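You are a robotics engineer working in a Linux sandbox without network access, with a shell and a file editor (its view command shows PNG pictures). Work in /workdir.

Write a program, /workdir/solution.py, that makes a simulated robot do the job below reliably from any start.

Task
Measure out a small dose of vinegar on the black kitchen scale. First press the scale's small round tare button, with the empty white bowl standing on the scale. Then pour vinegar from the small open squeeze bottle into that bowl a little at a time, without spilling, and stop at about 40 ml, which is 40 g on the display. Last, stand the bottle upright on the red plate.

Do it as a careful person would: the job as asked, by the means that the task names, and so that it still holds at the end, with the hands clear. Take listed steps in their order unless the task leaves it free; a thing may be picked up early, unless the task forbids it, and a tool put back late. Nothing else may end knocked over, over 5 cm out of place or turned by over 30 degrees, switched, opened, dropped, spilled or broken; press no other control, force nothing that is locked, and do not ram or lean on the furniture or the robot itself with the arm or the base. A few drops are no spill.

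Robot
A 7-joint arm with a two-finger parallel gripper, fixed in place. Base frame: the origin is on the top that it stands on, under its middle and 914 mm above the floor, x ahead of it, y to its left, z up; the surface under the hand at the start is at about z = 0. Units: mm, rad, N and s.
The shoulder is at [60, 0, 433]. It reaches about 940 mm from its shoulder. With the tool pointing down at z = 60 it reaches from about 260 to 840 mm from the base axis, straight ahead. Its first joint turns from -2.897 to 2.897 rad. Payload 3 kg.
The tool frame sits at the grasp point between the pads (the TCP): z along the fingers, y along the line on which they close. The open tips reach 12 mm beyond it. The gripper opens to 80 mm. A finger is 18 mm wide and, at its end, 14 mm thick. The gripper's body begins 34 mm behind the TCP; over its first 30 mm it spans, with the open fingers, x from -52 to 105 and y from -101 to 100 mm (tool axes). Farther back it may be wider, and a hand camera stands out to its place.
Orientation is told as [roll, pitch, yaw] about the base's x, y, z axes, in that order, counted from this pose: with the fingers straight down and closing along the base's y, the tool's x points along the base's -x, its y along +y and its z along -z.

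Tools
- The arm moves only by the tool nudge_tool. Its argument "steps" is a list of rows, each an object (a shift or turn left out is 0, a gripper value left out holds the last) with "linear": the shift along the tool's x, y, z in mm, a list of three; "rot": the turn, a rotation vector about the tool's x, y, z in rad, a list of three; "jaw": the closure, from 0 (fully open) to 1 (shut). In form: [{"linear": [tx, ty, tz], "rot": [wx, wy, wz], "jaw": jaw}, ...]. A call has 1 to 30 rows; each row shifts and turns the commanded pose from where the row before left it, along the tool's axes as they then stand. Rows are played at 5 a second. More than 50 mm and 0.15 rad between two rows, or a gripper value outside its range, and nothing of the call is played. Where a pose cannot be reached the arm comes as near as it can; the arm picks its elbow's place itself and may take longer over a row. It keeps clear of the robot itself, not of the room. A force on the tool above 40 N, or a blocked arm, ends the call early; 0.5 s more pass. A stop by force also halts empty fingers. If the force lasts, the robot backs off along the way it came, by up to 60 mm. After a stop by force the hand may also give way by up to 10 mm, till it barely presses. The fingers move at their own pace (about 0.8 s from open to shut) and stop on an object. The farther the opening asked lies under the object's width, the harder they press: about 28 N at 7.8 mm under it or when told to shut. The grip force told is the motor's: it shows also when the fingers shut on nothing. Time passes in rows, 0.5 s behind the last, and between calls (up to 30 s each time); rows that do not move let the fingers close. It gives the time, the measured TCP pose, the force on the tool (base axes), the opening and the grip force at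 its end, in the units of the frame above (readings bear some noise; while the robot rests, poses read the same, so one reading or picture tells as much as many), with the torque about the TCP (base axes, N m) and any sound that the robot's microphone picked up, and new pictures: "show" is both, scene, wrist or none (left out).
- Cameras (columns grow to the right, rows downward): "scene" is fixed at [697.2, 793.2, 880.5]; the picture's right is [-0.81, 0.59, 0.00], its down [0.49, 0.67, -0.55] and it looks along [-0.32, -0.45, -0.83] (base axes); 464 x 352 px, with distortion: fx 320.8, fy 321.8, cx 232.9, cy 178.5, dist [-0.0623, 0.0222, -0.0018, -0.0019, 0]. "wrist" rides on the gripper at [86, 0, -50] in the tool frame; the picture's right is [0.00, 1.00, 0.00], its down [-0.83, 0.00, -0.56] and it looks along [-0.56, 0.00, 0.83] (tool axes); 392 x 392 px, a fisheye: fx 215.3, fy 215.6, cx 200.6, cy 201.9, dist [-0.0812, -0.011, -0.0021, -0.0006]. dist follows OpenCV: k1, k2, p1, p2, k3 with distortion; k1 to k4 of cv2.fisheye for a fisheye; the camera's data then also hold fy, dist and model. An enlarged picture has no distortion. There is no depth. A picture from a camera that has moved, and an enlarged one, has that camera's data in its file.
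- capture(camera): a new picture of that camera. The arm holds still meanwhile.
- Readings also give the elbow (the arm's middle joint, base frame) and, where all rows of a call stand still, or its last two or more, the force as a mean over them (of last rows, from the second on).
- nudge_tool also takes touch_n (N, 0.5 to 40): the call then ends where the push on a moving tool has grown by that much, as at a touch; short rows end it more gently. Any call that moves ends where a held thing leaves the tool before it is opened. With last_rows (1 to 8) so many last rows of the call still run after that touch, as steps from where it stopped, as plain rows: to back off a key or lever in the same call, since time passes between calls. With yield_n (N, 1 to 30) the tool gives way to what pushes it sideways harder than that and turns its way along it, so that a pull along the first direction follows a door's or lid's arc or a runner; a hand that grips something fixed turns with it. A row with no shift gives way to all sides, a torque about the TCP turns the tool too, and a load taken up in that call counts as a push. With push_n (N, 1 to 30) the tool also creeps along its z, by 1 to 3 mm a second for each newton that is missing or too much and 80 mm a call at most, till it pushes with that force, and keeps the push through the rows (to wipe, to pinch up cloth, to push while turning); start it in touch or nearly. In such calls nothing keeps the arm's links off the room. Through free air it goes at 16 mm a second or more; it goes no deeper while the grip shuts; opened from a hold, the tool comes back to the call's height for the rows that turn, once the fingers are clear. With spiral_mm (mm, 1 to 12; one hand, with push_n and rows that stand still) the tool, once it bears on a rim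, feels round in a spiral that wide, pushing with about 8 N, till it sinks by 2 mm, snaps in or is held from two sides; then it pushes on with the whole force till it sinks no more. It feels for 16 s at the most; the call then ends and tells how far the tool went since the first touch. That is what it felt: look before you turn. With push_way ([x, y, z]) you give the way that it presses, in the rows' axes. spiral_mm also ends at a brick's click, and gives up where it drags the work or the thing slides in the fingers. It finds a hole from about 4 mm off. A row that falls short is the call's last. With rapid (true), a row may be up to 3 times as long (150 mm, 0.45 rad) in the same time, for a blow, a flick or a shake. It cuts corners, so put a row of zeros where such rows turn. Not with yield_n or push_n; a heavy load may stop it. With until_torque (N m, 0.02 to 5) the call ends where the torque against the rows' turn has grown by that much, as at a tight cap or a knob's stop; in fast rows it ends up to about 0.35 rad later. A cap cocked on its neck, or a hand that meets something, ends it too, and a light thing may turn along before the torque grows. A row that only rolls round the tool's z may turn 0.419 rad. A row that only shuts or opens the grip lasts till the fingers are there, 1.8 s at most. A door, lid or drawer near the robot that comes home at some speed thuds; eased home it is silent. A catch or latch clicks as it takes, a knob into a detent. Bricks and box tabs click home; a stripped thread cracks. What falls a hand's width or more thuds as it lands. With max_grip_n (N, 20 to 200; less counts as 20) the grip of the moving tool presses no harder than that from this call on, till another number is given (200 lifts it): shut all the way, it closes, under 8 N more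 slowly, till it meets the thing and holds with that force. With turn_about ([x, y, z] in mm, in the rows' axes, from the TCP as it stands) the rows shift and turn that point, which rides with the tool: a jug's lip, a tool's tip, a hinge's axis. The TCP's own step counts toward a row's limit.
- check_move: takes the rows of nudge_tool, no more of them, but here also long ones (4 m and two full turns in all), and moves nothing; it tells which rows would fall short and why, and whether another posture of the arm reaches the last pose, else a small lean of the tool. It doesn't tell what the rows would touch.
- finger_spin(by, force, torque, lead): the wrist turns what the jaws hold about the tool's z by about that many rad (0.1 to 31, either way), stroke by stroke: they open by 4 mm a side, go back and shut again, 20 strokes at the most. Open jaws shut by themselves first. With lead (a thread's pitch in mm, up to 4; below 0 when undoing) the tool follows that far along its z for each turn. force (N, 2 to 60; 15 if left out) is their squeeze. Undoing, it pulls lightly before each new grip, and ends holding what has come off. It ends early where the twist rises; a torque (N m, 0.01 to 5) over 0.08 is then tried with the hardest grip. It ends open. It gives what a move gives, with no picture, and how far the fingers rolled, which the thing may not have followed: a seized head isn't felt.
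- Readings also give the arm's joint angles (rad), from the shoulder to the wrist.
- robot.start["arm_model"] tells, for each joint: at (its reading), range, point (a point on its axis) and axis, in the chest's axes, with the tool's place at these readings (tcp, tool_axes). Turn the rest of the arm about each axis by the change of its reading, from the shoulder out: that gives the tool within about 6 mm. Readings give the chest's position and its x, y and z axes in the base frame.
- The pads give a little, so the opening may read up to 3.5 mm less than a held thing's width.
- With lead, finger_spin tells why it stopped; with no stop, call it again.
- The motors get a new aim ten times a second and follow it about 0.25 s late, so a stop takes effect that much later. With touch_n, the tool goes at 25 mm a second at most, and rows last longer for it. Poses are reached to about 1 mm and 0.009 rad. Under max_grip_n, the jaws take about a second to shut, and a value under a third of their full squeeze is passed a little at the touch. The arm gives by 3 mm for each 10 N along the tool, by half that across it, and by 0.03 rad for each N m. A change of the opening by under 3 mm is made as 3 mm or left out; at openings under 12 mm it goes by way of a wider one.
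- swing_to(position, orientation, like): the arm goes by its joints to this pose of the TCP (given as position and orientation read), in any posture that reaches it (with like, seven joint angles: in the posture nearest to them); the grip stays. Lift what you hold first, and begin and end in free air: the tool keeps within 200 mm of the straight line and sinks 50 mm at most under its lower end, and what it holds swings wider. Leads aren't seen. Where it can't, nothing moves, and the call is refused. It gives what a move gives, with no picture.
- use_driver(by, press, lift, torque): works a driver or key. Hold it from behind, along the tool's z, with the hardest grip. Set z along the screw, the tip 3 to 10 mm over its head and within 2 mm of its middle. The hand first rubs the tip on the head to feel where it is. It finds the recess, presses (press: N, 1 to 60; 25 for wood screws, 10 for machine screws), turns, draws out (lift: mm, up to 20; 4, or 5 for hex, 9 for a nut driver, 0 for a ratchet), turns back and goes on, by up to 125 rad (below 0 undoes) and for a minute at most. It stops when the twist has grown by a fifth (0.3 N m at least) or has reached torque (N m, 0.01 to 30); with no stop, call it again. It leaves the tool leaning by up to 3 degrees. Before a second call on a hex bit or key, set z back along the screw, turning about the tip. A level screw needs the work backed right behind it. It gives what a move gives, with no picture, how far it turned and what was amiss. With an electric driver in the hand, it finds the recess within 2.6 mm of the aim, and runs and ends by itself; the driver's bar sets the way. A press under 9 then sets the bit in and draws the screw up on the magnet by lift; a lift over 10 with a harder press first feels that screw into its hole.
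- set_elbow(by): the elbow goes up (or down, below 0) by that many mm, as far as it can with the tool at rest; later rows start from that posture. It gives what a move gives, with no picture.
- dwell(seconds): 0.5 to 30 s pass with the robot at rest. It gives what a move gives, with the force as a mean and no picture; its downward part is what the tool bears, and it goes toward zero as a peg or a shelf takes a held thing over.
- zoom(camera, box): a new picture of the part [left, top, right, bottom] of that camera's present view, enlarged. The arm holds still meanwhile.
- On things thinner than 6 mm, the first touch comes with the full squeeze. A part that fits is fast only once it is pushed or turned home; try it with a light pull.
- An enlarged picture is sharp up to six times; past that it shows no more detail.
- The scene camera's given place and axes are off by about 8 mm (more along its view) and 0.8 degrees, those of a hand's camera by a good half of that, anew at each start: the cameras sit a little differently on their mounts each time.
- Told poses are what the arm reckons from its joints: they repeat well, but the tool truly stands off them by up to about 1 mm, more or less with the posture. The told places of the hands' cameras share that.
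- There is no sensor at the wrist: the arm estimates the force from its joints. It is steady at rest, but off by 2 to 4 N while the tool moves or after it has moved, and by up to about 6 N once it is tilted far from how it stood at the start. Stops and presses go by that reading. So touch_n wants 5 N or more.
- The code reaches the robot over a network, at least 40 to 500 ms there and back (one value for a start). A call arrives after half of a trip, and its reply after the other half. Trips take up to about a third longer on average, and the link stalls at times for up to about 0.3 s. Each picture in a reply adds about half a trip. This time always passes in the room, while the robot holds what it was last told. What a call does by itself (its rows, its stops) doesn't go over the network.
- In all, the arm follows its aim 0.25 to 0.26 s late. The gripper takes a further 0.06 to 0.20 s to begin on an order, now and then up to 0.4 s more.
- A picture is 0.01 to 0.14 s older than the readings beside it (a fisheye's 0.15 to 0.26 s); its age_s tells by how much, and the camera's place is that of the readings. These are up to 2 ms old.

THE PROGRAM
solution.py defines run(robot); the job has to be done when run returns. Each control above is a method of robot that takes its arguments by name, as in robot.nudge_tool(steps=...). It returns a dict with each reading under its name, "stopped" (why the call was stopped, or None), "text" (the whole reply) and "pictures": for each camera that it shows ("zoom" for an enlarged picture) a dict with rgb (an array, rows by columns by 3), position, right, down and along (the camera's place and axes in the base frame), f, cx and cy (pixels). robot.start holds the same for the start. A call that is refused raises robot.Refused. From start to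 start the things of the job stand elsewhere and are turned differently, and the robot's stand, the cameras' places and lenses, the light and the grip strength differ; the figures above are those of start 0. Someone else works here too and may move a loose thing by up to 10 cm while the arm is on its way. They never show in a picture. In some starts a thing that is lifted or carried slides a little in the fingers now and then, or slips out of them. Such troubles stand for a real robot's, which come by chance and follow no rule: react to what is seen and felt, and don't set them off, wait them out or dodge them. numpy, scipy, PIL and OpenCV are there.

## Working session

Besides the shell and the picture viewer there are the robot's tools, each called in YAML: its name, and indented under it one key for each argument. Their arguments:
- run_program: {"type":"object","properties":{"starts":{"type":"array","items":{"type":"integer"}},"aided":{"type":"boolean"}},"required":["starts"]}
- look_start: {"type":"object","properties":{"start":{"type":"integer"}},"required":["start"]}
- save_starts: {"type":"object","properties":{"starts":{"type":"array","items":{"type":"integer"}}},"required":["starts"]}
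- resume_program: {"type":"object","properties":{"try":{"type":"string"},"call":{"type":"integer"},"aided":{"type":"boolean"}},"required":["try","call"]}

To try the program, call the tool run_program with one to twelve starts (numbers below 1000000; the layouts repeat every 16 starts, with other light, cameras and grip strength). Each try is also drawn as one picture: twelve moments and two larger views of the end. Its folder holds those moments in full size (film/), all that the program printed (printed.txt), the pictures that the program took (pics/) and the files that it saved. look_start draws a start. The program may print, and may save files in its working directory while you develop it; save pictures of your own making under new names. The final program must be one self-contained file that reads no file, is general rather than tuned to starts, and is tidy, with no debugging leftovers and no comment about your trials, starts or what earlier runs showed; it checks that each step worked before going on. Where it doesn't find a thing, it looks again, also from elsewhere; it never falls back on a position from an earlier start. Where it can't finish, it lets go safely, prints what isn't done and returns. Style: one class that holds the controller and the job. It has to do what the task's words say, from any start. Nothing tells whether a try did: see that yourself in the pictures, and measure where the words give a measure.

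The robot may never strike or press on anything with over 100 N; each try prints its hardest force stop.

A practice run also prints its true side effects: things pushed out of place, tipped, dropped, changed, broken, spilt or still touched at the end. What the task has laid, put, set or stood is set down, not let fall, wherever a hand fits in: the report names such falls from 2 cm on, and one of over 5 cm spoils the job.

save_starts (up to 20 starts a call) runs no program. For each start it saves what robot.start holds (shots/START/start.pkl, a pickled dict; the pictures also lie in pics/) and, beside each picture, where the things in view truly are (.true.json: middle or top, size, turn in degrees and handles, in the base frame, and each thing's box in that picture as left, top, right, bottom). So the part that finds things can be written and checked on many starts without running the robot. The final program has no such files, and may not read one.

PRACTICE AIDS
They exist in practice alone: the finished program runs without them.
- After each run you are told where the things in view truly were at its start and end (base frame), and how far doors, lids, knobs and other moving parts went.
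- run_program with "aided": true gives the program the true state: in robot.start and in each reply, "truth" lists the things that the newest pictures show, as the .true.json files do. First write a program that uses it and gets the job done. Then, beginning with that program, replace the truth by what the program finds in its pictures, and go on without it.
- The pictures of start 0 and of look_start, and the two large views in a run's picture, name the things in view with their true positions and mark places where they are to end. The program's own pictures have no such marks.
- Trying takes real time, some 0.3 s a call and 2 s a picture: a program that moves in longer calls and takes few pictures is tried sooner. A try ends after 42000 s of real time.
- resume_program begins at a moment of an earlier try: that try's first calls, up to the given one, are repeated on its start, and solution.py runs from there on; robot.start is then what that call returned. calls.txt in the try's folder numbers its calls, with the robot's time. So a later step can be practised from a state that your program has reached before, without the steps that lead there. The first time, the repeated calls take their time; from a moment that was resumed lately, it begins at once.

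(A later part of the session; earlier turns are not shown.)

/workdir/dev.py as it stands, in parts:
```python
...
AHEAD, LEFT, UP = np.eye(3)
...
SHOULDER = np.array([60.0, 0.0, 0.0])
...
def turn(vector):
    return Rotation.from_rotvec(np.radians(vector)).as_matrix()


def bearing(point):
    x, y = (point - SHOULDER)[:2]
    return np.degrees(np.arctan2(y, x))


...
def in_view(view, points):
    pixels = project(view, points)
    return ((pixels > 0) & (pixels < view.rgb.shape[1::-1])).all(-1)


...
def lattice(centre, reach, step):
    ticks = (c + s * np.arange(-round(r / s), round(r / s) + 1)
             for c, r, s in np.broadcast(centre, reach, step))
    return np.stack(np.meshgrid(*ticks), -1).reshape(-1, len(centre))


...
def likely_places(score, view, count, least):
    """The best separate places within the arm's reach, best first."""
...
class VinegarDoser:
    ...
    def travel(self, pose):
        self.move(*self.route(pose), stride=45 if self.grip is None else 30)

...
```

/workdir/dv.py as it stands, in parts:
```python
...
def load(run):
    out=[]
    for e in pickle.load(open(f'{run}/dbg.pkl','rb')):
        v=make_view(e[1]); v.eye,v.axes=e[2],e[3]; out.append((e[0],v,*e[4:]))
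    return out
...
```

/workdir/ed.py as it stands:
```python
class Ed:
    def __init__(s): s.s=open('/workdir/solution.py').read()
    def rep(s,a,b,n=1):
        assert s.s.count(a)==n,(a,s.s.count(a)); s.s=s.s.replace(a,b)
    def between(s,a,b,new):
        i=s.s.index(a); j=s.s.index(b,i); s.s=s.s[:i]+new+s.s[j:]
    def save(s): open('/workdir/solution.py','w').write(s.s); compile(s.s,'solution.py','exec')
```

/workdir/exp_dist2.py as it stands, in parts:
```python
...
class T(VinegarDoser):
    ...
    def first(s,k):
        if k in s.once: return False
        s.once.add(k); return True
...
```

run_program:
  starts: [96,97,98,99,100,101,102,103]

```text
start 96: the program ran to its end; ended at 208 s after 146 calls; force stops 0; side effects: none; picture: runs/026_start96/film.png
truly, at the start (base frame, mm): kitchen scale tare button middle [631.0, 628.0, 19.0], slid to -0.0 (shut 0.0, open 2.0); vinegar squeeze bottle middle [551.0, 414.0, 58.0], turned 133.0 degrees; small white bowl middle [517.0, 655.0, 46.0], turned 45.0 degrees; red side plate middle [342.0, 326.0, 14.0], turned -175.0 degrees
truly, at the end (base frame, mm): kitchen scale tare button middle [631.0, 629.0, 19.0], slid to -0.0 (shut 0.0, open 2.0); vinegar squeeze bottle middle [341.0, 325.0, 63.0], turned 155.0 degrees; small white bowl middle [517.0, 655.0, 46.0], turned 45.0 degrees; red side plate middle [342.0, 326.0, 14.0], turned -175.0 degrees
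truly, parts that move: kitchen scale tare button slides from 0 (shut) to 2 (open) mm: -0 at the start, -0 to 1.9 on the way, -0 at the end; dial turns from 0 (shut) to 355 (open) degrees: 0 at the start, 0 to 0 on the way, 0 at the end; pan unit top drawer slides from 0 (shut) to 460 (open) mm: 0 at the start, 0 to 0 on the way, 0 at the end; induction plate heat dial turns from 210 (shut) to 0 (open) degrees: 210 at the start, 210 to 210 on the way, 210 at the end
DBG plate [340. 332.   0.] [0.97]
DBG bottle scene 24 0.62 [550.1 416.4   0. ]
DBG scale 0.77 0.67 [0.9, 0.36] [520. 656.   0.] [598.  585.8   0. ] 47.8
DBG display 0.99 [598.  587.3   0. ] 48.5 1.03
DBG display 0.98 [597.7 591.1   0. ] 48.5 1.0
DBG display 0.98 [595.  590.3   0. ] 48.5 1.0
DBG calib [ -2.36   1.6    1.92  -0.12   0.24  -0.1  596.45 588.71  48.71] 0.15 0.32
DBG bowl 0.68 [521.81 655.65   0.  ]
DBG bottle wrist 30 0.55 [551.6 416.    0. ]
DBG room -50 43
DBG press [ 0.1  0.3 -2.2] click [0.1, -1.4, 3.0]
The scale is tared.
DBG bottle wrist 30 0.58 [552.  415.6   0. ]
DBG plate 0.84 [342. 329.   0.]
DBG bottle wrist 30 0.53 [552.4 416.4   0. ]
DBG bottle wrist 3 0.41 [550.9 418.6   0. ]
DBG grip 70 49.4 30.3
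DBG bowl 0.8 [517.31 655.65   0.  ]
DBG sight plate 0.98 [340. 330.   0.]
DBG held 0.63 [42.8 -9.5  1.9 85.2] 47.2 189.3
DBG sight plate 0.77 [339. 329.   0.]
DBG set down [ 0.5 -0.4 -0.3]
DBG bottle wrist 30 0.7 [341.9 326.2   5. ]
DBG sight plate 0.86 [342. 328.   0.]
Done: 39 g are in the bowl and the bottle stands on the plate.
DBG pours 86.0/8 88.0/15 90.0/24 92.0/34 92.4/39

start 97: the program ran to its end; ended at 203 s after 171 calls; force stops 0; side effects: none; picture: runs/026_start97/film.png
truly, at the start (base frame, mm): kitchen scale tare button middle [631.0, 628.0, 19.0], slid to -0.0 (shut 0.0, open 2.0); vinegar squeeze bottle middle [384.0, 456.0, 58.0], turned -170.0 degrees; small white bowl middle [517.0, 655.0, 46.0], turned 45.0 degrees; red side plate middle [113.0, 352.0, 14.0], turned -170.0 degrees; kitchen tongs middle [-140.0, 524.0, 98.0], turned 45.0 degrees; kitchen tongs arm middle [-162.0, 537.0, 98.0], turned to -0.0 degrees (shut 0.0, open 7.0)
truly, at the end (base frame, mm): kitchen scale tare button middle [631.0, 628.0, 19.0], slid to -0.0 (shut 0.0, open 2.0); vinegar squeeze bottle middle [116.0, 352.0, 63.0], turned -137.0 degrees; small white bowl middle [517.0, 655.0, 46.0], turned 45.0 degrees; red side plate middle [113.0, 352.0, 14.0], turned -170.0 degrees
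truly, parts that move: kitchen scale tare button slides from 0 (shut) to 2 (open) mm: -0 at the start, -0 to 1.2 on the way, -0 at the end; kitchen tongs arm turns from 0 (shut) to 7 (open) degrees: -0 at the start, -0 to -0 on the way, -0 at the end; dial turns from 0 (shut) to 355 (open) degrees: 0 at the start, 0 to 0 on the way, 0 at the end; pan unit top drawer slides from 0 (shut) to 460 (open) mm: 0 at the start, 0 to 0 on the way, 0 at the end; induction plate heat dial turns from 210 (shut) to 0 (open) degrees: 210 at the start, 210 to 210 on the way, 210 at the end
DBG plate [112. 332.   0.] [0.85]
DBG bottle scene 24 0.5 [385.4 441.9   0. ]
DBG bottle scene 24 0.33 [327.  731.6   0. ]
DBG bottle scene 24 0.26 [594.9 672.    0. ]
DBG bottle scene 24 0.14 [   1.5 -418.1    0. ]
DBG bottle scene 24 0.19 [ -12.2 -486.5    0. ]
DBG scale 0.76 0.69 [0.9, 0.31] [524. 656.   0.] [600.  588.9   0. ] 47.6
DBG display 1.0 [598.9 588.5   0. ] 49.1 1.0
DBG display 1.0 [592.9 591.5   0. ] 49.1 1.0
DBG display 1.0 [591.  585.1   0. ] 49.1 1.0
DBG calib [  3.48  -0.19  -0.22  -0.38   0.24  -0.09 594.99 586.35  48.97] 0.26 0.42
DBG bowl 0.71 [520.53 653.44   0.  ]
DBG bottle wrist 30 0.67 [383.1 455.8   0. ]
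DBG room -50 162
DBG press [ 0.   0.8 -2.6] click [0.1, -1.4, 2.7]
The scale is tared.
DBG bottle wrist 30 0.7 [383.9 454.6   0. ]
DBG plate 0.69 [114. 352.   0.]
DBG bottle wrist 30 0.65 [382.8 457.2   0. ]
DBG bottle wrist 3 0.6 [383.9 456.5   0. ]
DBG grip 70 48.6 24.0
DBG bowl 0.82 [518.03 653.44   0.  ]
DBG held 0.8 [43.9 -5.8  0.4 84.9] 47.4 146.9
DBG sight plate 0.82 [111. 353.   0.]
DBG sight plate 0.73 [109. 353.   0.]
DBG held 0.65 [39.  -4.2 -0.4 89. ] 47.4 190.3
DBG set down [-0.4  1.1 -0.3]
DBG bottle wrist 30 0.73 [115.1 351.9   5. ]
DBG sight plate 0.86 [113. 352.   0.]
Done: 39 g are in the bowl and the bottle stands on the plate.
DBG pours 84.0/7 86.0/16 88.0/15 90.0/21 92.0/26 90.0/33 90.6/37 90.9/39

start 98: the program ran to its end; ended at 266 s after 177 calls; force stops 0; side effects: none; picture: runs/026_start98/film.png
truly, at the start (base frame, mm): kitchen scale tare button middle [667.0, 593.0, 19.0], slid to -0.0 (shut 0.0, open 2.0); vinegar squeeze bottle middle [634.0, 429.0, 58.0], turned 146.0 degrees; small white bowl middle [552.0, 620.0, 46.0], turned 45.0 degrees; red side plate middle [325.0, 251.0, 14.0], turned 106.0 degrees
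truly, at the end (base frame, mm): kitchen scale tare button middle [667.0, 593.0, 19.0], slid to -0.0 (shut 0.0, open 2.0); vinegar squeeze bottle middle [326.0, 253.0, 63.0], turned 149.0 degrees; small white bowl middle [552.0, 620.0, 46.0], turned 45.0 degrees; red side plate middle [325.0, 251.0, 14.0], turned 106.0 degrees
truly, parts that move: kitchen scale tare button slides from 0 (shut) to 2 (open) mm: -0 at the start, -0 to 2 on the way, -0 at the end; dial turns from 0 (shut) to 355 (open) degrees: 0 at the start, 0 to 0 on the way, 0 at the end; pan unit top drawer slides from 0 (shut) to 460 (open) mm: 0 at the start, 0 to 0 on the way, 0 at the end; induction plate heat dial turns from 210 (shut) to 0 (open) degrees: 210 at the start, 210 to 210 on the way, 210 at the end
DBG plate [336. 244.   0.] [0.99]
DBG bottle scene 24 0.24 [-18.1 379.1   0. ]
DBG bottle scene 24 0.42 [643.  420.6   0. ]
DBG bottle scene 24 0.17 [ 16.6 693.5   0. ]
DBG bottle scene 24 0.19 [312.5 687.1   0. ]
DBG bottle scene 24 0.18 [203.2 835.8   0. ]
DBG scale 0.6 0.69 [0.9, 0.33] [560. 624.   0.] [638.9 555.    0. ] 47.5
DBG display 1.0 [638.2 555.7   0. ] 48.9 1.03
DBG display 1.0 [628.1 559.1   0. ] 49.5 1.03
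DBG display 0.99 [625.8 550.1   0. ] 49.6 1.0
DBG calib [  3.34   1.13   3.87  -0.07   0.25  -0.08 631.87 551.95  49.38] 0.1 0.28
DBG bowl 0.71 [555.91 617.95   0.  ]
DBG bottle wrist 30 0.84 [634.8 429.6   0. ]
DBG room -50 -9
DBG room 42 34
DBG press [ 0.4  0.8 -2.8] click [-2.4, -0.4, 6.1]
The scale is tared.
DBG bottle wrist 30 0.82 [635.1 428.9   0. ]
DBG plate 0.64 [335. 255.   0.]
DBG bottle wrist 30 0.75 [635.5 428.5   0. ]
DBG bottle wrist 3 0.6 [634. 433.   0.]
DBG grip 70 47.7 32.0
DBG move [637. 424. 193.] 50.0 0.3 stopped in row 7: the held thing left the tool; th [0.024, 1.037, 0.599, 1.559, 0.564, 0.654, -1.976] [1.0, 0.2, 0.6]
Trouble: the bottle has left the fingers
DBG bottle wrist 30 0.83 [637.  430.4   0. ]
DBG plate 0.66 [335. 255.   0.]
DBG bottle wrist 30 0.77 [637.  429.2   0. ]
DBG bottle wrist 3 0.6 [635.9 433.8   0. ]
DBG grip 70 47.4 32.0
DBG bowl 0.85 [554.41 620.95   0.  ]
DBG held 0.75 [42.  -7.6  0.4 87.5] 47.4 174.7
DBG sight plate 0.83 [327. 253.   0.]
DBG sight plate 0.77 [326. 254.   0.]
DBG set down [-0.9 -0.  -2.2]
DBG bottle wrist 30 0.8 [327. 253.   5.]
DBG sight plate 0.84 [326. 252.   0.]
Done: 39 g are in the bowl and the bottle stands on the plate.
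DBG pours 90.0/7 86.0/12 88.0/18 90.0/26 92.0/35 92.3/39

start 99: the program ran to its end; ended at 204 s after 152 calls; force stops 0; side effects: none; picture: runs/026_start99/film.png
truly, at the start (base frame, mm): kitchen scale tare button middle [631.0, 628.0, 19.0], slid to -0.0 (shut 0.0, open 2.0); vinegar squeeze bottle middle [453.0, 344.0, 58.0], turned -42.0 degrees; small white bowl middle [517.0, 655.0, 46.0], turned 45.0 degrees; red side plate middle [241.0, 439.0, 14.0], turned 68.0 degrees
truly, at the end (base frame, mm): kitchen scale tare button middle [632.0, 629.0, 19.0], slid to -0.0 (shut 0.0, open 2.0); vinegar squeeze bottle middle [240.0, 436.0, 63.0], turned -15.0 degrees; small white bowl middle [517.0, 655.0, 46.0], turned 45.0 degrees; red side plate middle [241.0, 439.0, 14.0], turned 68.0 degrees; dial middle [325.0, 721.0, 48.0], turned to 0.0 degrees (shut 0.0, open 355.0); kitchen scale middle [531.0, 643.0, 9.0], turned 49.0 degrees; kitchen timer middle [325.0, 721.0, 17.0], turned 35.0 degrees
truly, parts that move: kitchen scale tare button slides from 0 (shut) to 2 (open) mm: -0 at the start, -0 to 1.6 on the way, -0 at the end; dial turns from 0 (shut) to 355 (open) degrees: 0 at the start, 0 to 0 on the way, 0 at the end; pan unit top drawer slides from 0 (shut) to 460 (open) mm: 0 at the start, 0 to 0 on the way, 0 at the end; induction plate heat dial turns from 210 (shut) to 0 (open) degrees: 210 at the start, 210 to 210 on the way, 210 at the end; kitchen tongs arm turns from 0 (shut) to 7 (open) degrees: -0 at the start, -0 to -0 on the way, -0 at the end
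DBG plate [236. 436.   0.] [0.93]
DBG bottle scene 24 0.82 [450.5 339.6   0. ]
DBG scale 0.5 0.57 [0.87, 0.36] [512. 652.   0.] [599.5 589.4   0. ] 47.6
DBG display 1.0 [596.9 593.5   0. ] 48.3 1.06
DBG display 1.0 [592.  590.5   0. ] 48.3 1.06
DBG display 0.99 [594.6 585.3   0. ] 49.0 1.06
DBG calib [ -4.18  -3.43   9.46  -0.32   0.36  -0.09 596.13 589.38  48.58] 0.33 0.57
DBG bowl 0.76 [521.14 656.01   0.  ]
DBG bottle wrist 30 0.67 [454.2 344.1   0. ]
DBG room -50 155
DBG press [ 0.3  1.9 -0.6] click [1.8, 0.2, 0.4]
The scale is tared.
DBG bottle wrist 30 0.7 [454.6 344.1   0. ]
DBG plate 0.91 [244. 438.   0.]
DBG bottle wrist 30 0.67 [455.  344.9   0. ]
DBG bottle wrist 3 0.64 [453.5 346.8   0. ]
DBG grip 70 48.6 30.4
DBG bowl 0.86 [518.14 658.51   0.  ]
DBG sight plate 0.84 [241. 437.   0.]
DBG sight plate 0.73 [240. 438.   0.]
DBG held 0.74 [49.1 -8.8  1.1 82.2] 48.6 189.6
DBG set down [-1.4  1.5  1.2]
DBG bottle wrist 30 0.68 [241.  436.2   5. ]
DBG sight plate 0.84 [244. 439.   0.]
Done: 40 g are in the bowl and the bottle stands on the plate.
DBG pours 88.0/11 90.0/18 92.0/27 93.8/35 94.1/38 94.4/40

start 100: the program ran to its end; ended at 223 s after 147 calls; force stops 0; side effects: none; picture: runs/026_start100/film.png
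truly, at the start (base frame, mm): kitchen scale tare button middle [561.0, 558.0, 19.0], slid to -0.0 (shut 0.0, open 2.0); vinegar squeeze bottle middle [346.0, 273.0, 58.0], turned -37.0 degrees; small white bowl middle [446.0, 585.0, 46.0], turned 45.0 degrees; red side plate middle [64.0, 330.0, 14.0], turned 109.0 degrees; lid middle [152.0, 803.0, 264.0], turned 45.0 degrees; dial middle [255.0, 651.0, 48.0], turned to 0.0 degrees (shut 0.0, open 355.0); kitchen timer middle [255.0, 651.0, 17.0], turned 35.0 degrees; frying oil bottle middle [152.0, 803.0, 134.0], turned 45.0 degrees; kitchen tongs middle [-211.0, 453.0, 98.0], turned 45.0 degrees
truly, at the end (base frame, mm): kitchen scale tare button middle [561.0, 558.0, 19.0], slid to -0.0 (shut 0.0, open 2.0); vinegar squeeze bottle middle [68.0, 327.0, 63.0], turned 9.0 degrees; small white bowl middle [446.0, 585.0, 46.0], turned 45.0 degrees; red side plate middle [64.0, 330.0, 14.0], turned 109.0 degrees; dial middle [255.0, 651.0, 48.0], turned to 0.0 degrees (shut 0.0, open 355.0); kitchen timer middle [255.0, 651.0, 17.0], turned 35.0 degrees; kitchen tongs middle [-211.0, 453.0, 98.0], turned 45.0 degrees
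truly, parts that move: kitchen scale tare button slides from 0 (shut) to 2 (open) mm: -0 at the start, -0 to 1.8 on the way, -0 at the end; dial turns from 0 (shut) to 355 (open) degrees: 0 at the start, 0 to 0 on the way, 0 at the end; pan unit top drawer slides from 0 (shut) to 460 (open) mm: 0 at the start, 0 to 0 on the way, 0 at the end; induction plate heat dial turns from 210 (shut) to 0 (open) degrees: 210 at the start, 210 to 210 on the way, 210 at the end; kitchen tongs arm turns from 0 (shut) to 7 (open) degrees: -0 at the start, -0 to -0 on the way, -0 at the end
DBG plate [ 40. 336.   0.] [0.84]
DBG bottle scene 24 0.54 [330.6 277.1   0. ]
DBG bottle scene 24 0.17 [182.4 695.    0. ]
DBG bottle scene 24 0.2 [111.2 744.    0. ]
DBG bottle scene 24 0.21 [ 90.  761.1   0. ]
DBG bottle scene 24 0.19 [249.1 656.9   0. ]
DBG scale 0.57 0.64 [0.89, 0.35] [448. 588.   0.] [525.  519.4   0. ] 47.6
DBG display 1.0 [525.  521.3   0. ] 49.0 1.03
DBG display 0.99 [520.5 518.3   0. ] 49.0 1.03
DBG display 0.99 [523.1 514.9   0. ] 49.0 1.03
DBG calib [ -0.52  -1.47   4.78   0.13   0.08  -0.04 524.07 517.88  48.95] 0.13 0.29
DBG bowl 0.74 [447.63 584.99   0.  ]
DBG bottle wrist 30 0.67 [346.8 271.5   0. ]
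DBG room -50 180
DBG press [ 0.1  0.3 -3.3] click [1.9, -2.8, 3.0]
The scale is tared.
DBG bottle wrist 30 0.67 [346.8 271.9   0. ]
DBG plate 0.54 [ 68. 329.   0.]
DBG bottle wrist 30 0.68 [347.1 274.9   0. ]
DBG bottle wrist 3 0.51 [346.8 273.    0. ]
DBG grip 70 48.4 26.1
DBG bowl 0.84 [449.13 582.99   0.  ]
DBG held 0.64 [43.9 -3.5  1.5 83.4] 48.4 86.9
DBG sight plate 0.81 [ 64. 331.   0.]
DBG sight plate 0.71 [ 61. 332.   0.]
DBG set down [-0.5 -0.1  0.1]
DBG bottle wrist 30 0.8 [ 68.1 328.    5. ]
DBG sight plate 0.87 [ 65. 331.   0.]
Done: 39 g are in the bowl and the bottle stands on the plate.
DBG pours 82.0/5 84.0/13 86.0/21 88.0/29 89.4/36 89.7/39

start 101: the program ran to its end; ended at 178 s after 151 calls; force stops 0; side effects: none; picture: runs/026_start101/film.png
truly, at the start (base frame, mm): kitchen scale tare button middle [841.0, -2.0, 19.0], slid to -0.0 (shut 0.0, open 2.0); vinegar squeeze bottle middle [460.0, -6.0, 58.0], turned 43.0 degrees; small white bowl middle [779.0, 98.0, 46.0], turned 0.0 degrees; red side plate middle [471.0, 165.0, 14.0], turned -175.0 degrees; lid middle [725.0, 460.0, 264.0], turned 0.0 degrees; kitchen tongs middle [222.0, 470.0, 98.0], turned 0.0 degrees; kitchen tongs arm middle [215.0, 495.0, 98.0], turned to -0.0 degrees (shut 0.0, open 7.0); frying oil bottle middle [725.0, 460.0, 134.0], turned 0.0 degrees; dial middle [690.0, 280.0, 48.0], turned to 0.0 degrees (shut 0.0, open 355.0); chicken cutlet middle [214.0, 591.0, 75.0]; walnut chopping board middle [250.0, 572.0, 29.0], turned 1.0 degrees; kitchen timer middle [690.0, 280.0, 17.0], turned -10.0 degrees
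truly, at the end (base frame, mm): kitchen scale tare button middle [841.0, -2.0, 19.0], slid to -0.0 (shut 0.0, open 2.0); vinegar squeeze bottle middle [473.0, 165.0, 63.0], turned 65.0 degrees; small white bowl middle [779.0, 98.0, 46.0], turned 0.0 degrees; red side plate middle [471.0, 165.0, 14.0], turned -175.0 degrees; dial middle [690.0, 280.0, 48.0], turned to 0.0 degrees (shut 0.0, open 355.0); kitchen scale middle [780.0, 80.0, 9.0], turned 4.0 degrees; kitchen timer middle [690.0, 280.0, 17.0], turned -10.0 degrees
truly, parts that move: kitchen scale tare button slides from 0 (shut) to 2 (open) mm: -0 at the start, -0 to 2 on the way, -0 at the end; kitchen tongs arm turns from 0 (shut) to 7 (open) degrees: -0 at the start, -0 to -0 on the way, -0 at the end; dial turns from 0 (shut) to 355 (open) degrees: 0 at the start, 0 to 0 on the way, 0 at the end; pan unit top drawer slides from 0 (shut) to 460 (open) mm: 0 at the start, 0 to 0 on the way, 0 at the end; induction plate heat dial turns from 210 (shut) to 0 (open) degrees: 210 at the start, 210 to 210 on the way, 210 at the end
DBG plate [440. 148.   0.] [0.67]
DBG bottle scene 24 0.69 [429.9 -28.2   0. ]
DBG scale 0.45 0.54 [0.86, 0.32] [768.  88.   0.] [791.4 -17.5   0. ] 3.7
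DBG display 0.99 [790.3 -13.4   0. ] 4.4 1.06
DBG display 0.99 [796.6  -1.    0. ] 4.4 1.06
DBG display 0.99 [786.1   3.5   0. ] 4.4 1.06
DBG calib [ -3.63   5.97   9.66  -0.47   0.04  -0.07 787.43  -5.72   4.17] 0.15 0.29
DBG bowl 0.68 [781.22  95.5    0.  ]
DBG bottle wrist 30 0.81 [460.6  -7.6   0. ]
DBG room -50 214
DBG press [ 0.6 -0.  -3. ] click [-0.4, -1.5, 3.1]
The scale is tared.
DBG bottle wrist 30 0.78 [461.8  -6.5   0. ]
DBG plate 0.71 [470. 164.   0.]
DBG bottle wrist 30 0.68 [462.9  -7.2   0. ]
DBG bottle wrist 3 0.54 [462.5  -7.2   0. ]
DBG grip 70 49.0 32.1
DBG bowl 0.84 [782.22  94.     0.  ]
DBG sight plate 0.85 [474. 166.   0.]
DBG sight plate 0.73 [474. 169.   0.]
DBG set down [-0.8 -0.8  0.1]
DBG bottle wrist 30 0.83 [474.8 165.2   5. ]
DBG sight plate 0.84 [472. 165.   0.]
Done: 40 g are in the bowl and the bottle stands on the plate.
DBG pours 88.0/10 90.0/19 92.0/27 93.8/35 94.1/38 94.4/40

start 102: the program ran to its end; ended at 177 s after 143 calls; force stops 0; side effects: none; picture: runs/026_start102/film.png
truly, at the start (base frame, mm): kitchen scale tare button middle [631.0, 628.0, 19.0], slid to -0.0 (shut 0.0, open 2.0); vinegar squeeze bottle middle [529.0, 399.0, 58.0], turned 18.0 degrees; small white bowl middle [517.0, 655.0, 46.0], turned 45.0 degrees; red side plate middle [312.0, 309.0, 14.0], turned -26.0 degrees
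truly, at the end (base frame, mm): kitchen scale tare button middle [631.0, 628.0, 19.0], slid to -0.0 (shut 0.0, open 2.0); vinegar squeeze bottle middle [314.0, 309.0, 63.0], turned 22.0 degrees; small white bowl middle [517.0, 655.0, 46.0], turned 45.0 degrees; red side plate middle [312.0, 309.0, 14.0], turned -26.0 degrees
truly, parts that move: kitchen scale tare button slides from 0 (shut) to 2 (open) mm: -0 at the start, -0 to 1.9 on the way, -0 at the end; dial turns from 0 (shut) to 355 (open) degrees: 0 at the start, 0 to 0 on the way, 0 at the end; pan unit top drawer slides from 0 (shut) to 460 (open) mm: 0 at the start, 0 to 0 on the way, 0 at the end; induction plate heat dial turns from 210 (shut) to 0 (open) degrees: 210 at the start, 210 to 210 on the way, 210 at the end
DBG plate [280. 312.   0.] [0.87]
DBG bottle scene 24 0.58 [501.2 408.6   0. ]
DBG scale 0.57 0.67 [0.91, 0.34] [516. 648.   0.] [593.  584.3   0. ] 47.8
DBG display 1.0 [595.7 585.8   0. ] 48.5 1.0
DBG display 1.0 [597.9 585.1   0. ] 48.5 1.0
DBG display 1.0 [598.3 587.7   0. ] 48.5 1.0
DBG calib [ -1.06   0.55  -0.67   0.24  -0.06   0.01 597.04 586.81  48.89] 0.15 0.25
DBG bowl 0.72 [521.68 653.51   0.  ]
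DBG bottle wrist 30 0.65 [530.5 398.1   0. ]
DBG room -50 66
DBG press [ 0.6  1.5 -2.7] click [2.2, -1.9, 2.4]
The scale is tared.
DBG bottle wrist 30 0.63 [531.6 397.    0. ]
DBG plate 0.96 [316. 308.   0.]
DBG bottle wrist 30 0.69 [531.6 398.9   0. ]
DBG bottle wrist 3 0.51 [529.4 401.1   0. ]
DBG grip 70 49.5 22.7
DBG held 0.59 [48.8 -9.9 -0.4 83. ] 49.5 68.0
DBG bowl 0.83 [519.68 654.51   0.  ]
DBG sight plate 0.98 [313. 310.   0.]
DBG sight plate 0.76 [311. 312.   0.]
DBG set down [ 0.4  0.3 -0.1]
DBG bottle wrist 30 0.62 [317.5 305.5   5. ]
DBG sight plate 0.87 [313. 309.   0.]
Done: 40 g are in the bowl and the bottle stands on the plate.
DBG pours 86.0/9 88.0/16 90.0/24 92.0/33 92.6/40

start 103: the program ran to its end; ended at 159 s after 149 calls; force stops 0; side effects: vinegar squeezer tipped; spilled 42 ml or g; vinegar squeezer was dropped, not set down; something was spilt; picture: runs/026_start103/film.png
truly, at the start (base frame, mm): kitchen scale tare button middle [631.0, 628.0, 19.0], slid to -0.0 (shut 0.0, open 2.0); vinegar squeeze bottle middle [434.0, 332.0, 58.0], turned 16.0 degrees; small white bowl middle [517.0, 655.0, 46.0], turned 45.0 degrees; red side plate middle [291.0, 493.0, 14.0], turned -178.0 degrees; kitchen tongs middle [-140.0, 524.0, 98.0], turned 45.0 degrees; kitchen tongs arm middle [-162.0, 537.0, 98.0], turned to -0.0 degrees (shut 0.0, open 7.0); chicken cutlet middle [-231.0, 604.0, 75.0]; walnut chopping board middle [-192.0, 617.0, 29.0], turned 46.0 degrees; lid middle [223.0, 873.0, 264.0], turned 45.0 degrees; upper sheet pan middle [-285.0, 507.0, 79.0], turned 45.0 degrees; lower sheet pan middle [-285.0, 507.0, 72.0], turned 45.0 degrees
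truly, at the end (base frame, mm): kitchen scale tare button middle [632.0, 629.0, 19.0], slid to -0.0 (shut 0.0, open 2.0); vinegar squeeze bottle middle [514.0, 339.0, 24.0], turned 98.0 degrees; small white bowl middle [517.0, 655.0, 46.0], turned 45.0 degrees; red side plate middle [291.0, 493.0, 14.0], turned -178.0 degrees; small glass bowl middle [-344.0, -20.0, 19.0], turned 45.0 degrees
truly, parts that move: kitchen scale tare button slides from 0 (shut) to 2 (open) mm: -0 at the start, -0 to 1.5 on the way, -0 at the end; kitchen tongs arm turns from 0 (shut) to 7 (open) degrees: -0 at the start, -0 to -0 on the way, -0 at the end; dial turns from 0 (shut) to 355 (open) degrees: 0 at the start, 0 to 0 on the way, 0 at the end; pan unit top drawer slides from 0 (shut) to 460 (open) mm: 0 at the start, 0 to 0 on the way, 0 at the end
 0.22 [ 746.9 -492.9    0. ]
DBG bottle wrist 24 0.24 [ 732.8 -137.4    0. ]
DBG move [135. 423. 340.] 693.9 97.2  [-2.848, -0.562, 0.949, 3.035, 1.058, 0.841, -2.587] [0.0, -0.6, -0.5]
Trouble: the arm did not get there (out of reach)
DBG bottle wrist 30 0.07 [  -3.2 -327.1    0. ]
DBG bottle wrist 30 0.12 [ -83.5 -176.6    0. ]
DBG bottle scene 24 0.26 [356.5 701.8   0. ]
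DBG bottle scene 24 0.13 [-120.4 -337.1    0. ]
DBG bottle scene 24 0.22 [539.8 371.9   0. ]
DBG bottle scene 24 0.2 [ 83.8 266.1   0. ]
DBG bottle scene 24 0.11 [ -82.9 -345.8    0. ]
DBG bottle wrist 24 0.28 [ 676.4 -143.1    0. ]
DBG bottle wrist 24 0.25 [ 666.2 -144.1    0. ]
DBG bottle wrist 24 0.23 [ 812.6 -522.1    0. ]
DBG bottle wrist 24 0.22 [ 720.2 -138.9    0. ]
DBG bottle wrist 24 0.22 [ 764.6 -491.     0. ]
DBG move [364. 304. 340.] 681.7 59.7  [-2.847, -0.634, 1.037, 3.033, 1.115, 0.916, -2.608] [0.7, 0.7, -1.4]
Trouble: the arm did not get there (out of reach)
DBG bottle wrist 30 0.07 [  17.8 -306.9    0. ]
DBG bottle wrist 30 0.12 [ -85.6 -181.6    0. ]
DBG bottle scene 24 0.25 [356.5 701.8   0. ]
DBG bottle scene 24 0.13 [-121.1 -337.5    0. ]
DBG bottle scene 24 0.23 [540.2 379.9   0. ]
DBG bottle scene 24 0.12 [ -80.2 -300.     0. ]
DBG bottle scene 24 0.21 [ 96.6 264.8   0. ]
DBG bottle wrist 24 0.29 [ 670.2 -144.9    0. ]
DBG bottle wrist 24 0.23 [ 820.4 -503.5    0. ]
DBG bottle wrist 24 0.27 [ 720.9 -140.5    0. ]
DBG bottle wrist 24 0.19 [ 747.1 -491.9    0. ]
DBG bottle wrist 24 0.17 [ 644.4 -146.5    0. ]
DBG move [364. 304. 340.] 682.5 60.3  [-2.85, -0.625, 1.037, 3.033, 1.121, 0.908, -2.611] [0.0, 0.0, -0.6]
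Trouble: the arm did not get there (out of reach)
DBG bottle wrist 30 0.08 [   9.9 -311.8    0. ]
DBG bottle wrist 30 0.13 [ -82.4 -175.     0. ]
DBG bottle scene 24 0.26 [356.5 701.8   0. ]
DBG bottle scene 24 0.13 [-118.5 -336.     0. ]
DBG bottle scene 24 0.21 [ 96.9 263.5   0. ]
DBG bottle scene 24 0.12 [ -75.8 -339.4    0. ]
DBG bottle scene 24 0.23 [540.5 381.2   0. ]
DBG bottle wrist 24 0.27 [ 673.6 -144.5    0. ]
DBG bottle wrist 24 0.24 [ 830.2 -507.9    0. ]
DBG bottle wrist 24 0.22 [ 695.  -142.4    0. ]
DBG bottle wrist 24 0.22 [ 773.8 -137.4    0. ]
DBG bottle wrist 24 0.23 [ 733.8 -512.4    0. ]
DBG move [364. 304. 340.] 682.1 60.2  [-2.852, -0.632, 1.04, 3.03, 1.112, 0.918, -2.602] [-1.0, 0.3, -1.0]
Trouble: the arm did not get there (out of reach)
Not done: pour 40 g of vinegar (last reading 0 g); stand the bottle on the plate
DBG pours
```

```bash
cd /workdir && head -70 runs/026_start103/printed.txt | cut -c1-200
```

```text
DBG plate [296. 476.   0.] [0.99]
DBG bottle scene 24 0.63 [438.6 316.4   0. ]
DBG scale 0.88 0.54 [0.87, 0.34] [516. 648.   0.] [605.  588.4   0. ] 48.6
DBG display 1.0 [602.  590.3   0. ] 49.3 1.06
DBG display 1.0 [593.8 594.4   0. ] 49.3 1.06
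DBG display 0.99 [590.  587.6   0. ] 49.3 1.03
DBG calib [ -1.43   2.4   10.35  -0.09   0.01  -0.01 596.25 587.96  49.24] 0.07 0.17
DBG bowl 0.75 [520.96 653.66   0.  ]
DBG bottle wrist 30 0.74 [435.6 332.1   0. ]
DBG room -50 176
DBG press [ 0.9  1.  -2.3] click [1.7, -1.0, 1.4]
The scale is tared.
DBG bottle wrist 30 0.63 [435.2 331.8   0. ]
DBG plate 0.82 [294. 488.   0.]
DBG bottle wrist 30 0.69 [435.2 334.    0. ]
DBG bottle wrist 3 0.66 [434.9 333.6   0. ]
DBG grip 70 49.4 28.8
DBG held 0.39 [ 49.9  -9.1   1.5 110. ] 49.8 73.8
Trouble: the bottle has slid too far in the fingers
DBG bottle wrist 30 0.15 [463.  349.4   0. ]
DBG bottle wrist 30 0.15 [427.6 445.6   0. ]
DBG bottle scene 24 0.35 [365.9  89.9   0. ]
DBG bottle scene 24 0.21 [368.1 695.4   0. ]
DBG bottle scene 24 0.23 [267.5 779.    0. ]
DBG bottle scene 24 0.25 [313.1  40.5   0. ]
DBG bottle scene 24 0.23 [518.  637.2   0. ]
DBG bottle scene 24 0.34 [540.5 371.5   0. ]
DBG bottle scene 24 0.14 [-121.5 -339.4    0. ]
DBG bottle scene 24 0.18 [-48.2 239.4   0. ]
DBG bottle scene 24 0.21 [367.8 695.4   0. ]
DBG bottle scene 24 0.11 [ -86.9 -305.5    0. ]
DBG bottle wrist 24 0.25 [479.1 357.    0. ]
DBG bottle wrist 24 0.22 [530.2 729.9   0. ]
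DBG bottle scene 24 0.37 [  28.5 -305.5    0. ]
DBG bottle scene 24 0.37 [  27.1 -307.6    0. ]
DBG bottle scene 24 0.13 [-120.  -334.9    0. ]
DBG bottle scene 24 0.25 [368.5 695.4   0. ]
DBG bottle scene 24 0.29 [538.4 373.4   0. ]
DBG bottle wrist 30 0.08 [  27.8 -283.     0. ]
DBG bottle wrist 30 0.13 [ -53.8 -146.2    0. ]
DBG bottle wrist 30 0.07 [  50.  -335.4    0. ]
DBG bottle wrist 30 0.11 [ -83.  -175.2    0. ]
DBG bottle wrist 24 0.31 [ 676.9 -143.4    0. ]
DBG bottle wrist 24 0.28 [ 828.8 -506.8    0. ]
DBG bottle wrist 24 0.26 [ 681.8 -143.1    0. ]
DBG bottle wrist 24 0.22 [ 746.9 -492.9    0. ]
DBG bottle wrist 24 0.24 [ 732.8 -137.4    0. ]
DBG move [135. 423. 340.] 693.9 97.2  [-2.848, -0.562, 0.949, 3.035, 1.058, 0.841, -2.587] [0.0, -0.6, -0.5]
Trouble: the arm did not get there (out of reach)
DBG bottle wrist 30 0.07 [  -3.2 -327.1    0. ]
DBG bottle wrist 30 0.12 [ -83.5 -176.6    0. ]
DBG bottle scene 24 0.26 [356.5 701.8   0. ]
DBG bottle scene 24 0.13 [-120.4 -337.1    0. ]
DBG bottle scene 24 0.22 [539.8 371.9   0. ]
DBG bottle scene 24 0.2 [ 83.8 266.1   0. ]
DBG bottle scene 24 0.11 [ -82.9 -345.8    0. ]
DBG bottle wrist 24 0.28 [ 676.4 -143.1    0. ]
DBG bottle wrist 24 0.25 [ 666.2 -144.1    0. ]
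DBG bottle wrist 24 0.23 [ 812.6 -522.1    0. ]
DBG bottle wrist 24 0.22 [ 720.2 -138.9    0. ]
DBG bottle wrist 24 0.22 [ 764.6 -491.     0. ]
DBG move [364. 304. 340.] 681.7 59.7  [-2.847, -0.634, 1.037, 3.033, 1.115, 0.916, -2.608] [0.7, 0.7, -1.4]
Trouble: the arm did not get there (out of reach)
DBG bottle wrist 30 0.07 [  17.8 -306.9    0. ]
DBG bottle wrist 30 0.12 [ -85.6 -181.6    0. ]
DBG bottle scene 24 0.25 [356.5 701.8   0. ]
DBG bottle scene 24 0.13 [-121.1 -337.5    0. ]
DBG bottle scene 24 0.23 [540.2 379.9   0. ]
DBG bottle scene 24 0.12 [ -80.2 -300.     0. ]
DBG bottle scene 24 0.21 [ 96.6 264.8   0. ]
```

View /workdir/runs/026_start103/film.png

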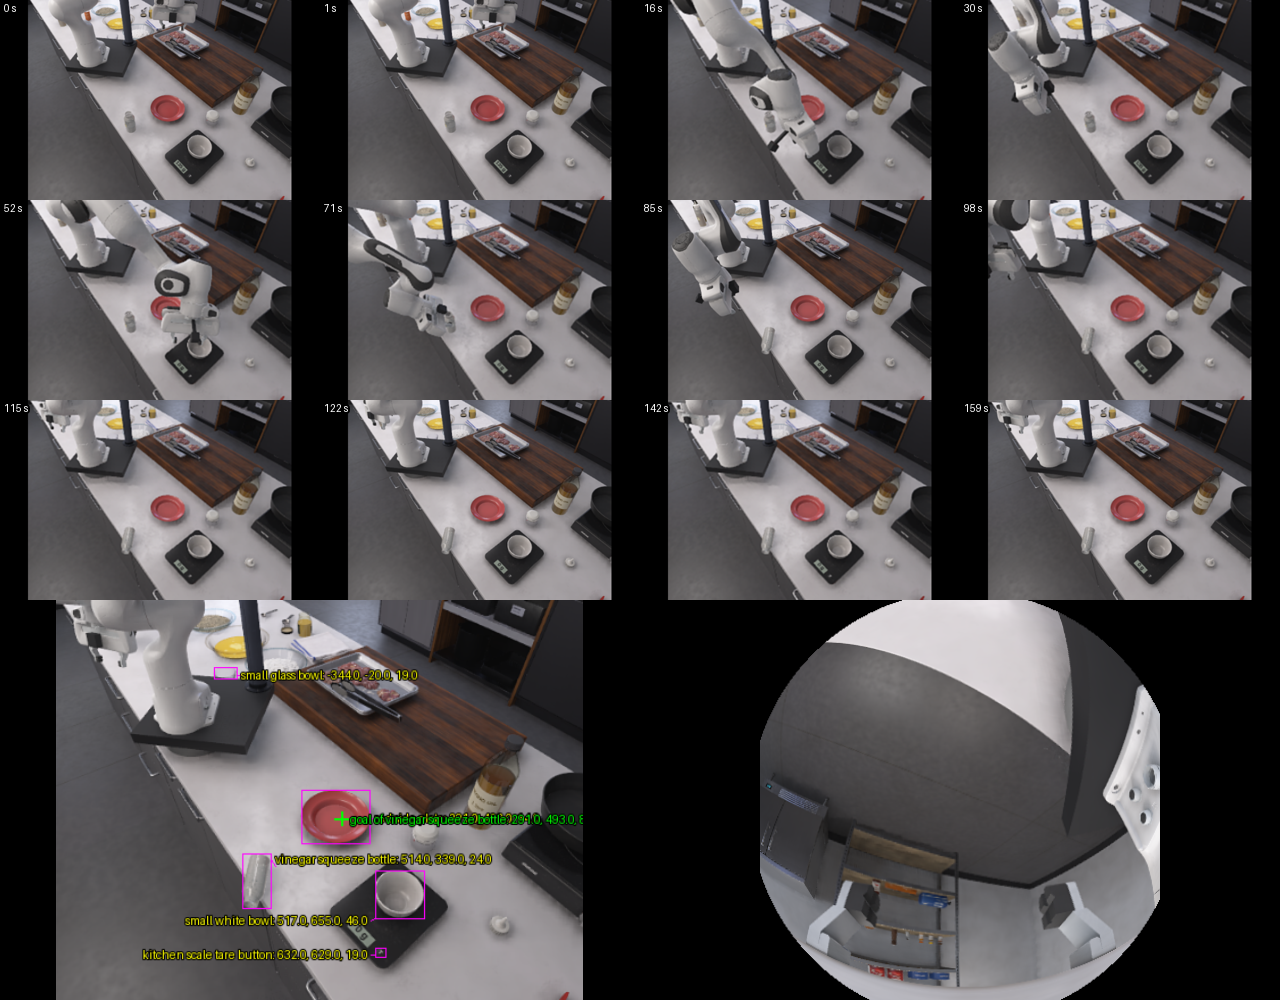

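```bash
cd /workdir && sed -n 34,46p runs/026_start103/calls.txt | tr '\n' ';'; ls runs/026_start103/pics/*wrist.png | head -12; python3 - <<'EOF'
import pickle,cv2,numpy as np
D=pickle.load(open('runs/026_start103/dbg.pkl','rb')); h=[d for d in D if d[0]=='held'][0]
D2=pickle.load(open('runs/026_start99/dbg.pkl','rb')); h2=[d for d in D2 if d[0]=='held'][0]
print(h[1]['age_s'] if 'age_s' in h[1] else h[1].keys())
cv2.imwrite('view/a.png',cv2.resize(np.hstack([h[1]['rgb'],h2[1]['rgb']])[:,:,::-1],None,fx=1.8,fy=1.8))
EOF
```

```text
34 60.8 s zoom;35 63.4 s nudge_tool;36 63.6 s zoom;37 68.2 s nudge_tool;38 70.7 s nudge_tool;39 73.8 s nudge_tool;40 74.0 s capture;41 77.0 s dwell;42 79.3 s nudge_tool;43 81.2 s nudge_tool;44 83.3 s nudge_tool;45 83.5 s zoom;46 83.8 s capture;runs/026_start103/pics/000_wrist.png
runs/026_start103/pics/002_wrist.png
runs/026_start103/pics/008_wrist.png
runs/026_start103/pics/018_wrist.png
runs/026_start103/pics/039_wrist.png
runs/026_start103/pics/050_wrist.png
runs/026_start103/pics/058_wrist.png
runs/026_start103/pics/066_wrist.png
runs/026_start103/pics/075_wrist.png
runs/026_start103/pics/089_wrist.png
runs/026_start103/pics/093_wrist.png
runs/026_start103/pics/095_wrist.png
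0.212
```

View /workdir/view/a.png

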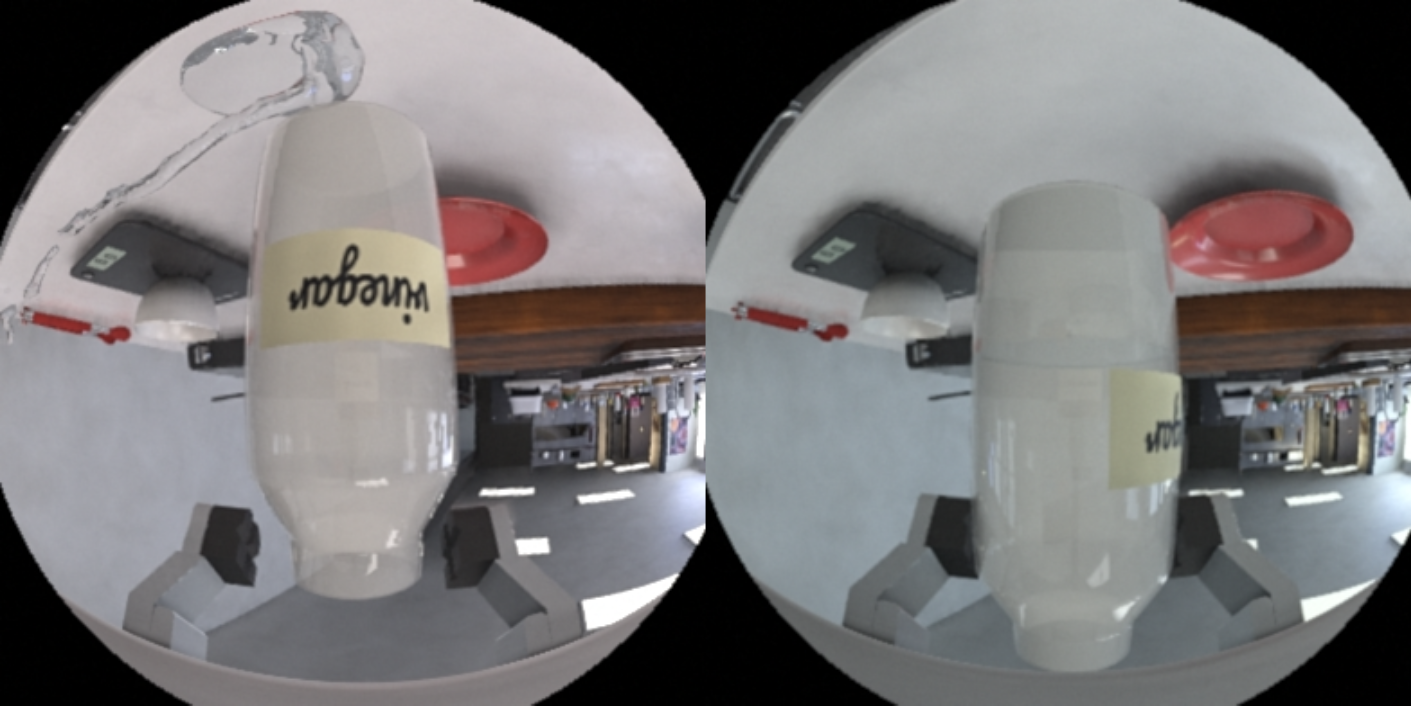

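```bash
cd /workdir && python3 - <<'EOF'
from ed import Ed
e=Ed()
e.between("        swing = bearing(last[0]) - bearing(first[0])","    def travel(self",'''        swing = bearing(last[0]) - bearing(first[0])
        turns = turn(np.outer(np.linspace(0, swing, 2 + int(abs(swing) / 60))[:-1], UP))
        return [(SHOULDER + part @ (first[0] - SHOULDER), part @ first[1]) for part in turns] + [last, pose]

''')
e.rep('''def likely_places(score, view, count, least):
    """The best separate places within the arm's reach, best first."""
    places = lattice(SHOULDER, (900, 900, 0), 4)
''','''def likely_places(score, view, count, least, centre=SHOULDER, span=900):
    """The best separate places round centre that lie within the arm's reach, best first."""
    places = lattice(centre, (span, span, 0), 4)
''')
e.rep("likely_places(bottle_score, survey, 5, 0.2):","likely_places(bottle_score, survey, 5, 0.2, self.plate, 550):")
e.save()
EOF
cp solution.py dev.py; grep -n "def likely_places" -A14 solution.py
```

```text
310:def likely_places(score, view, count, least, centre=SHOULDER, span=900):
311-    """The best separate places round centre that lie within the arm's reach, best first."""
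312-    places = lattice(centre, (span, span, 0), 4)
313-    places = places[(abs(apart(places, SHOULDER) - 580) < 320) & (places[:, 0] > -100)]
314-    places = places[in_view(view, places + 40 * UP)]
315-    scores = np.concatenate([score(view, part, 4) for part in np.array_split(places, 12)])
316-    for _ in range(count):
317-        if scores.max() < least:
318-            return
319-        place = places[scores.argmax()]
320-        scores[apart(places, place) < 45] = 0
321-        yield place
322-
323-
324-def scales_in(view):
```

```bash
cd /workdir && python3 - <<'EOF'
from ed import Ed
e=Ed()
e.rep('''    places = places[in_view(view, places + 40 * UP)]
''','''    places = places[in_view(view, places + 40 * UP)]
    if len(places) < 100:
        return
''')
e.save()
EOF
cp solution.py dev.py
```

```text
(no output)
```

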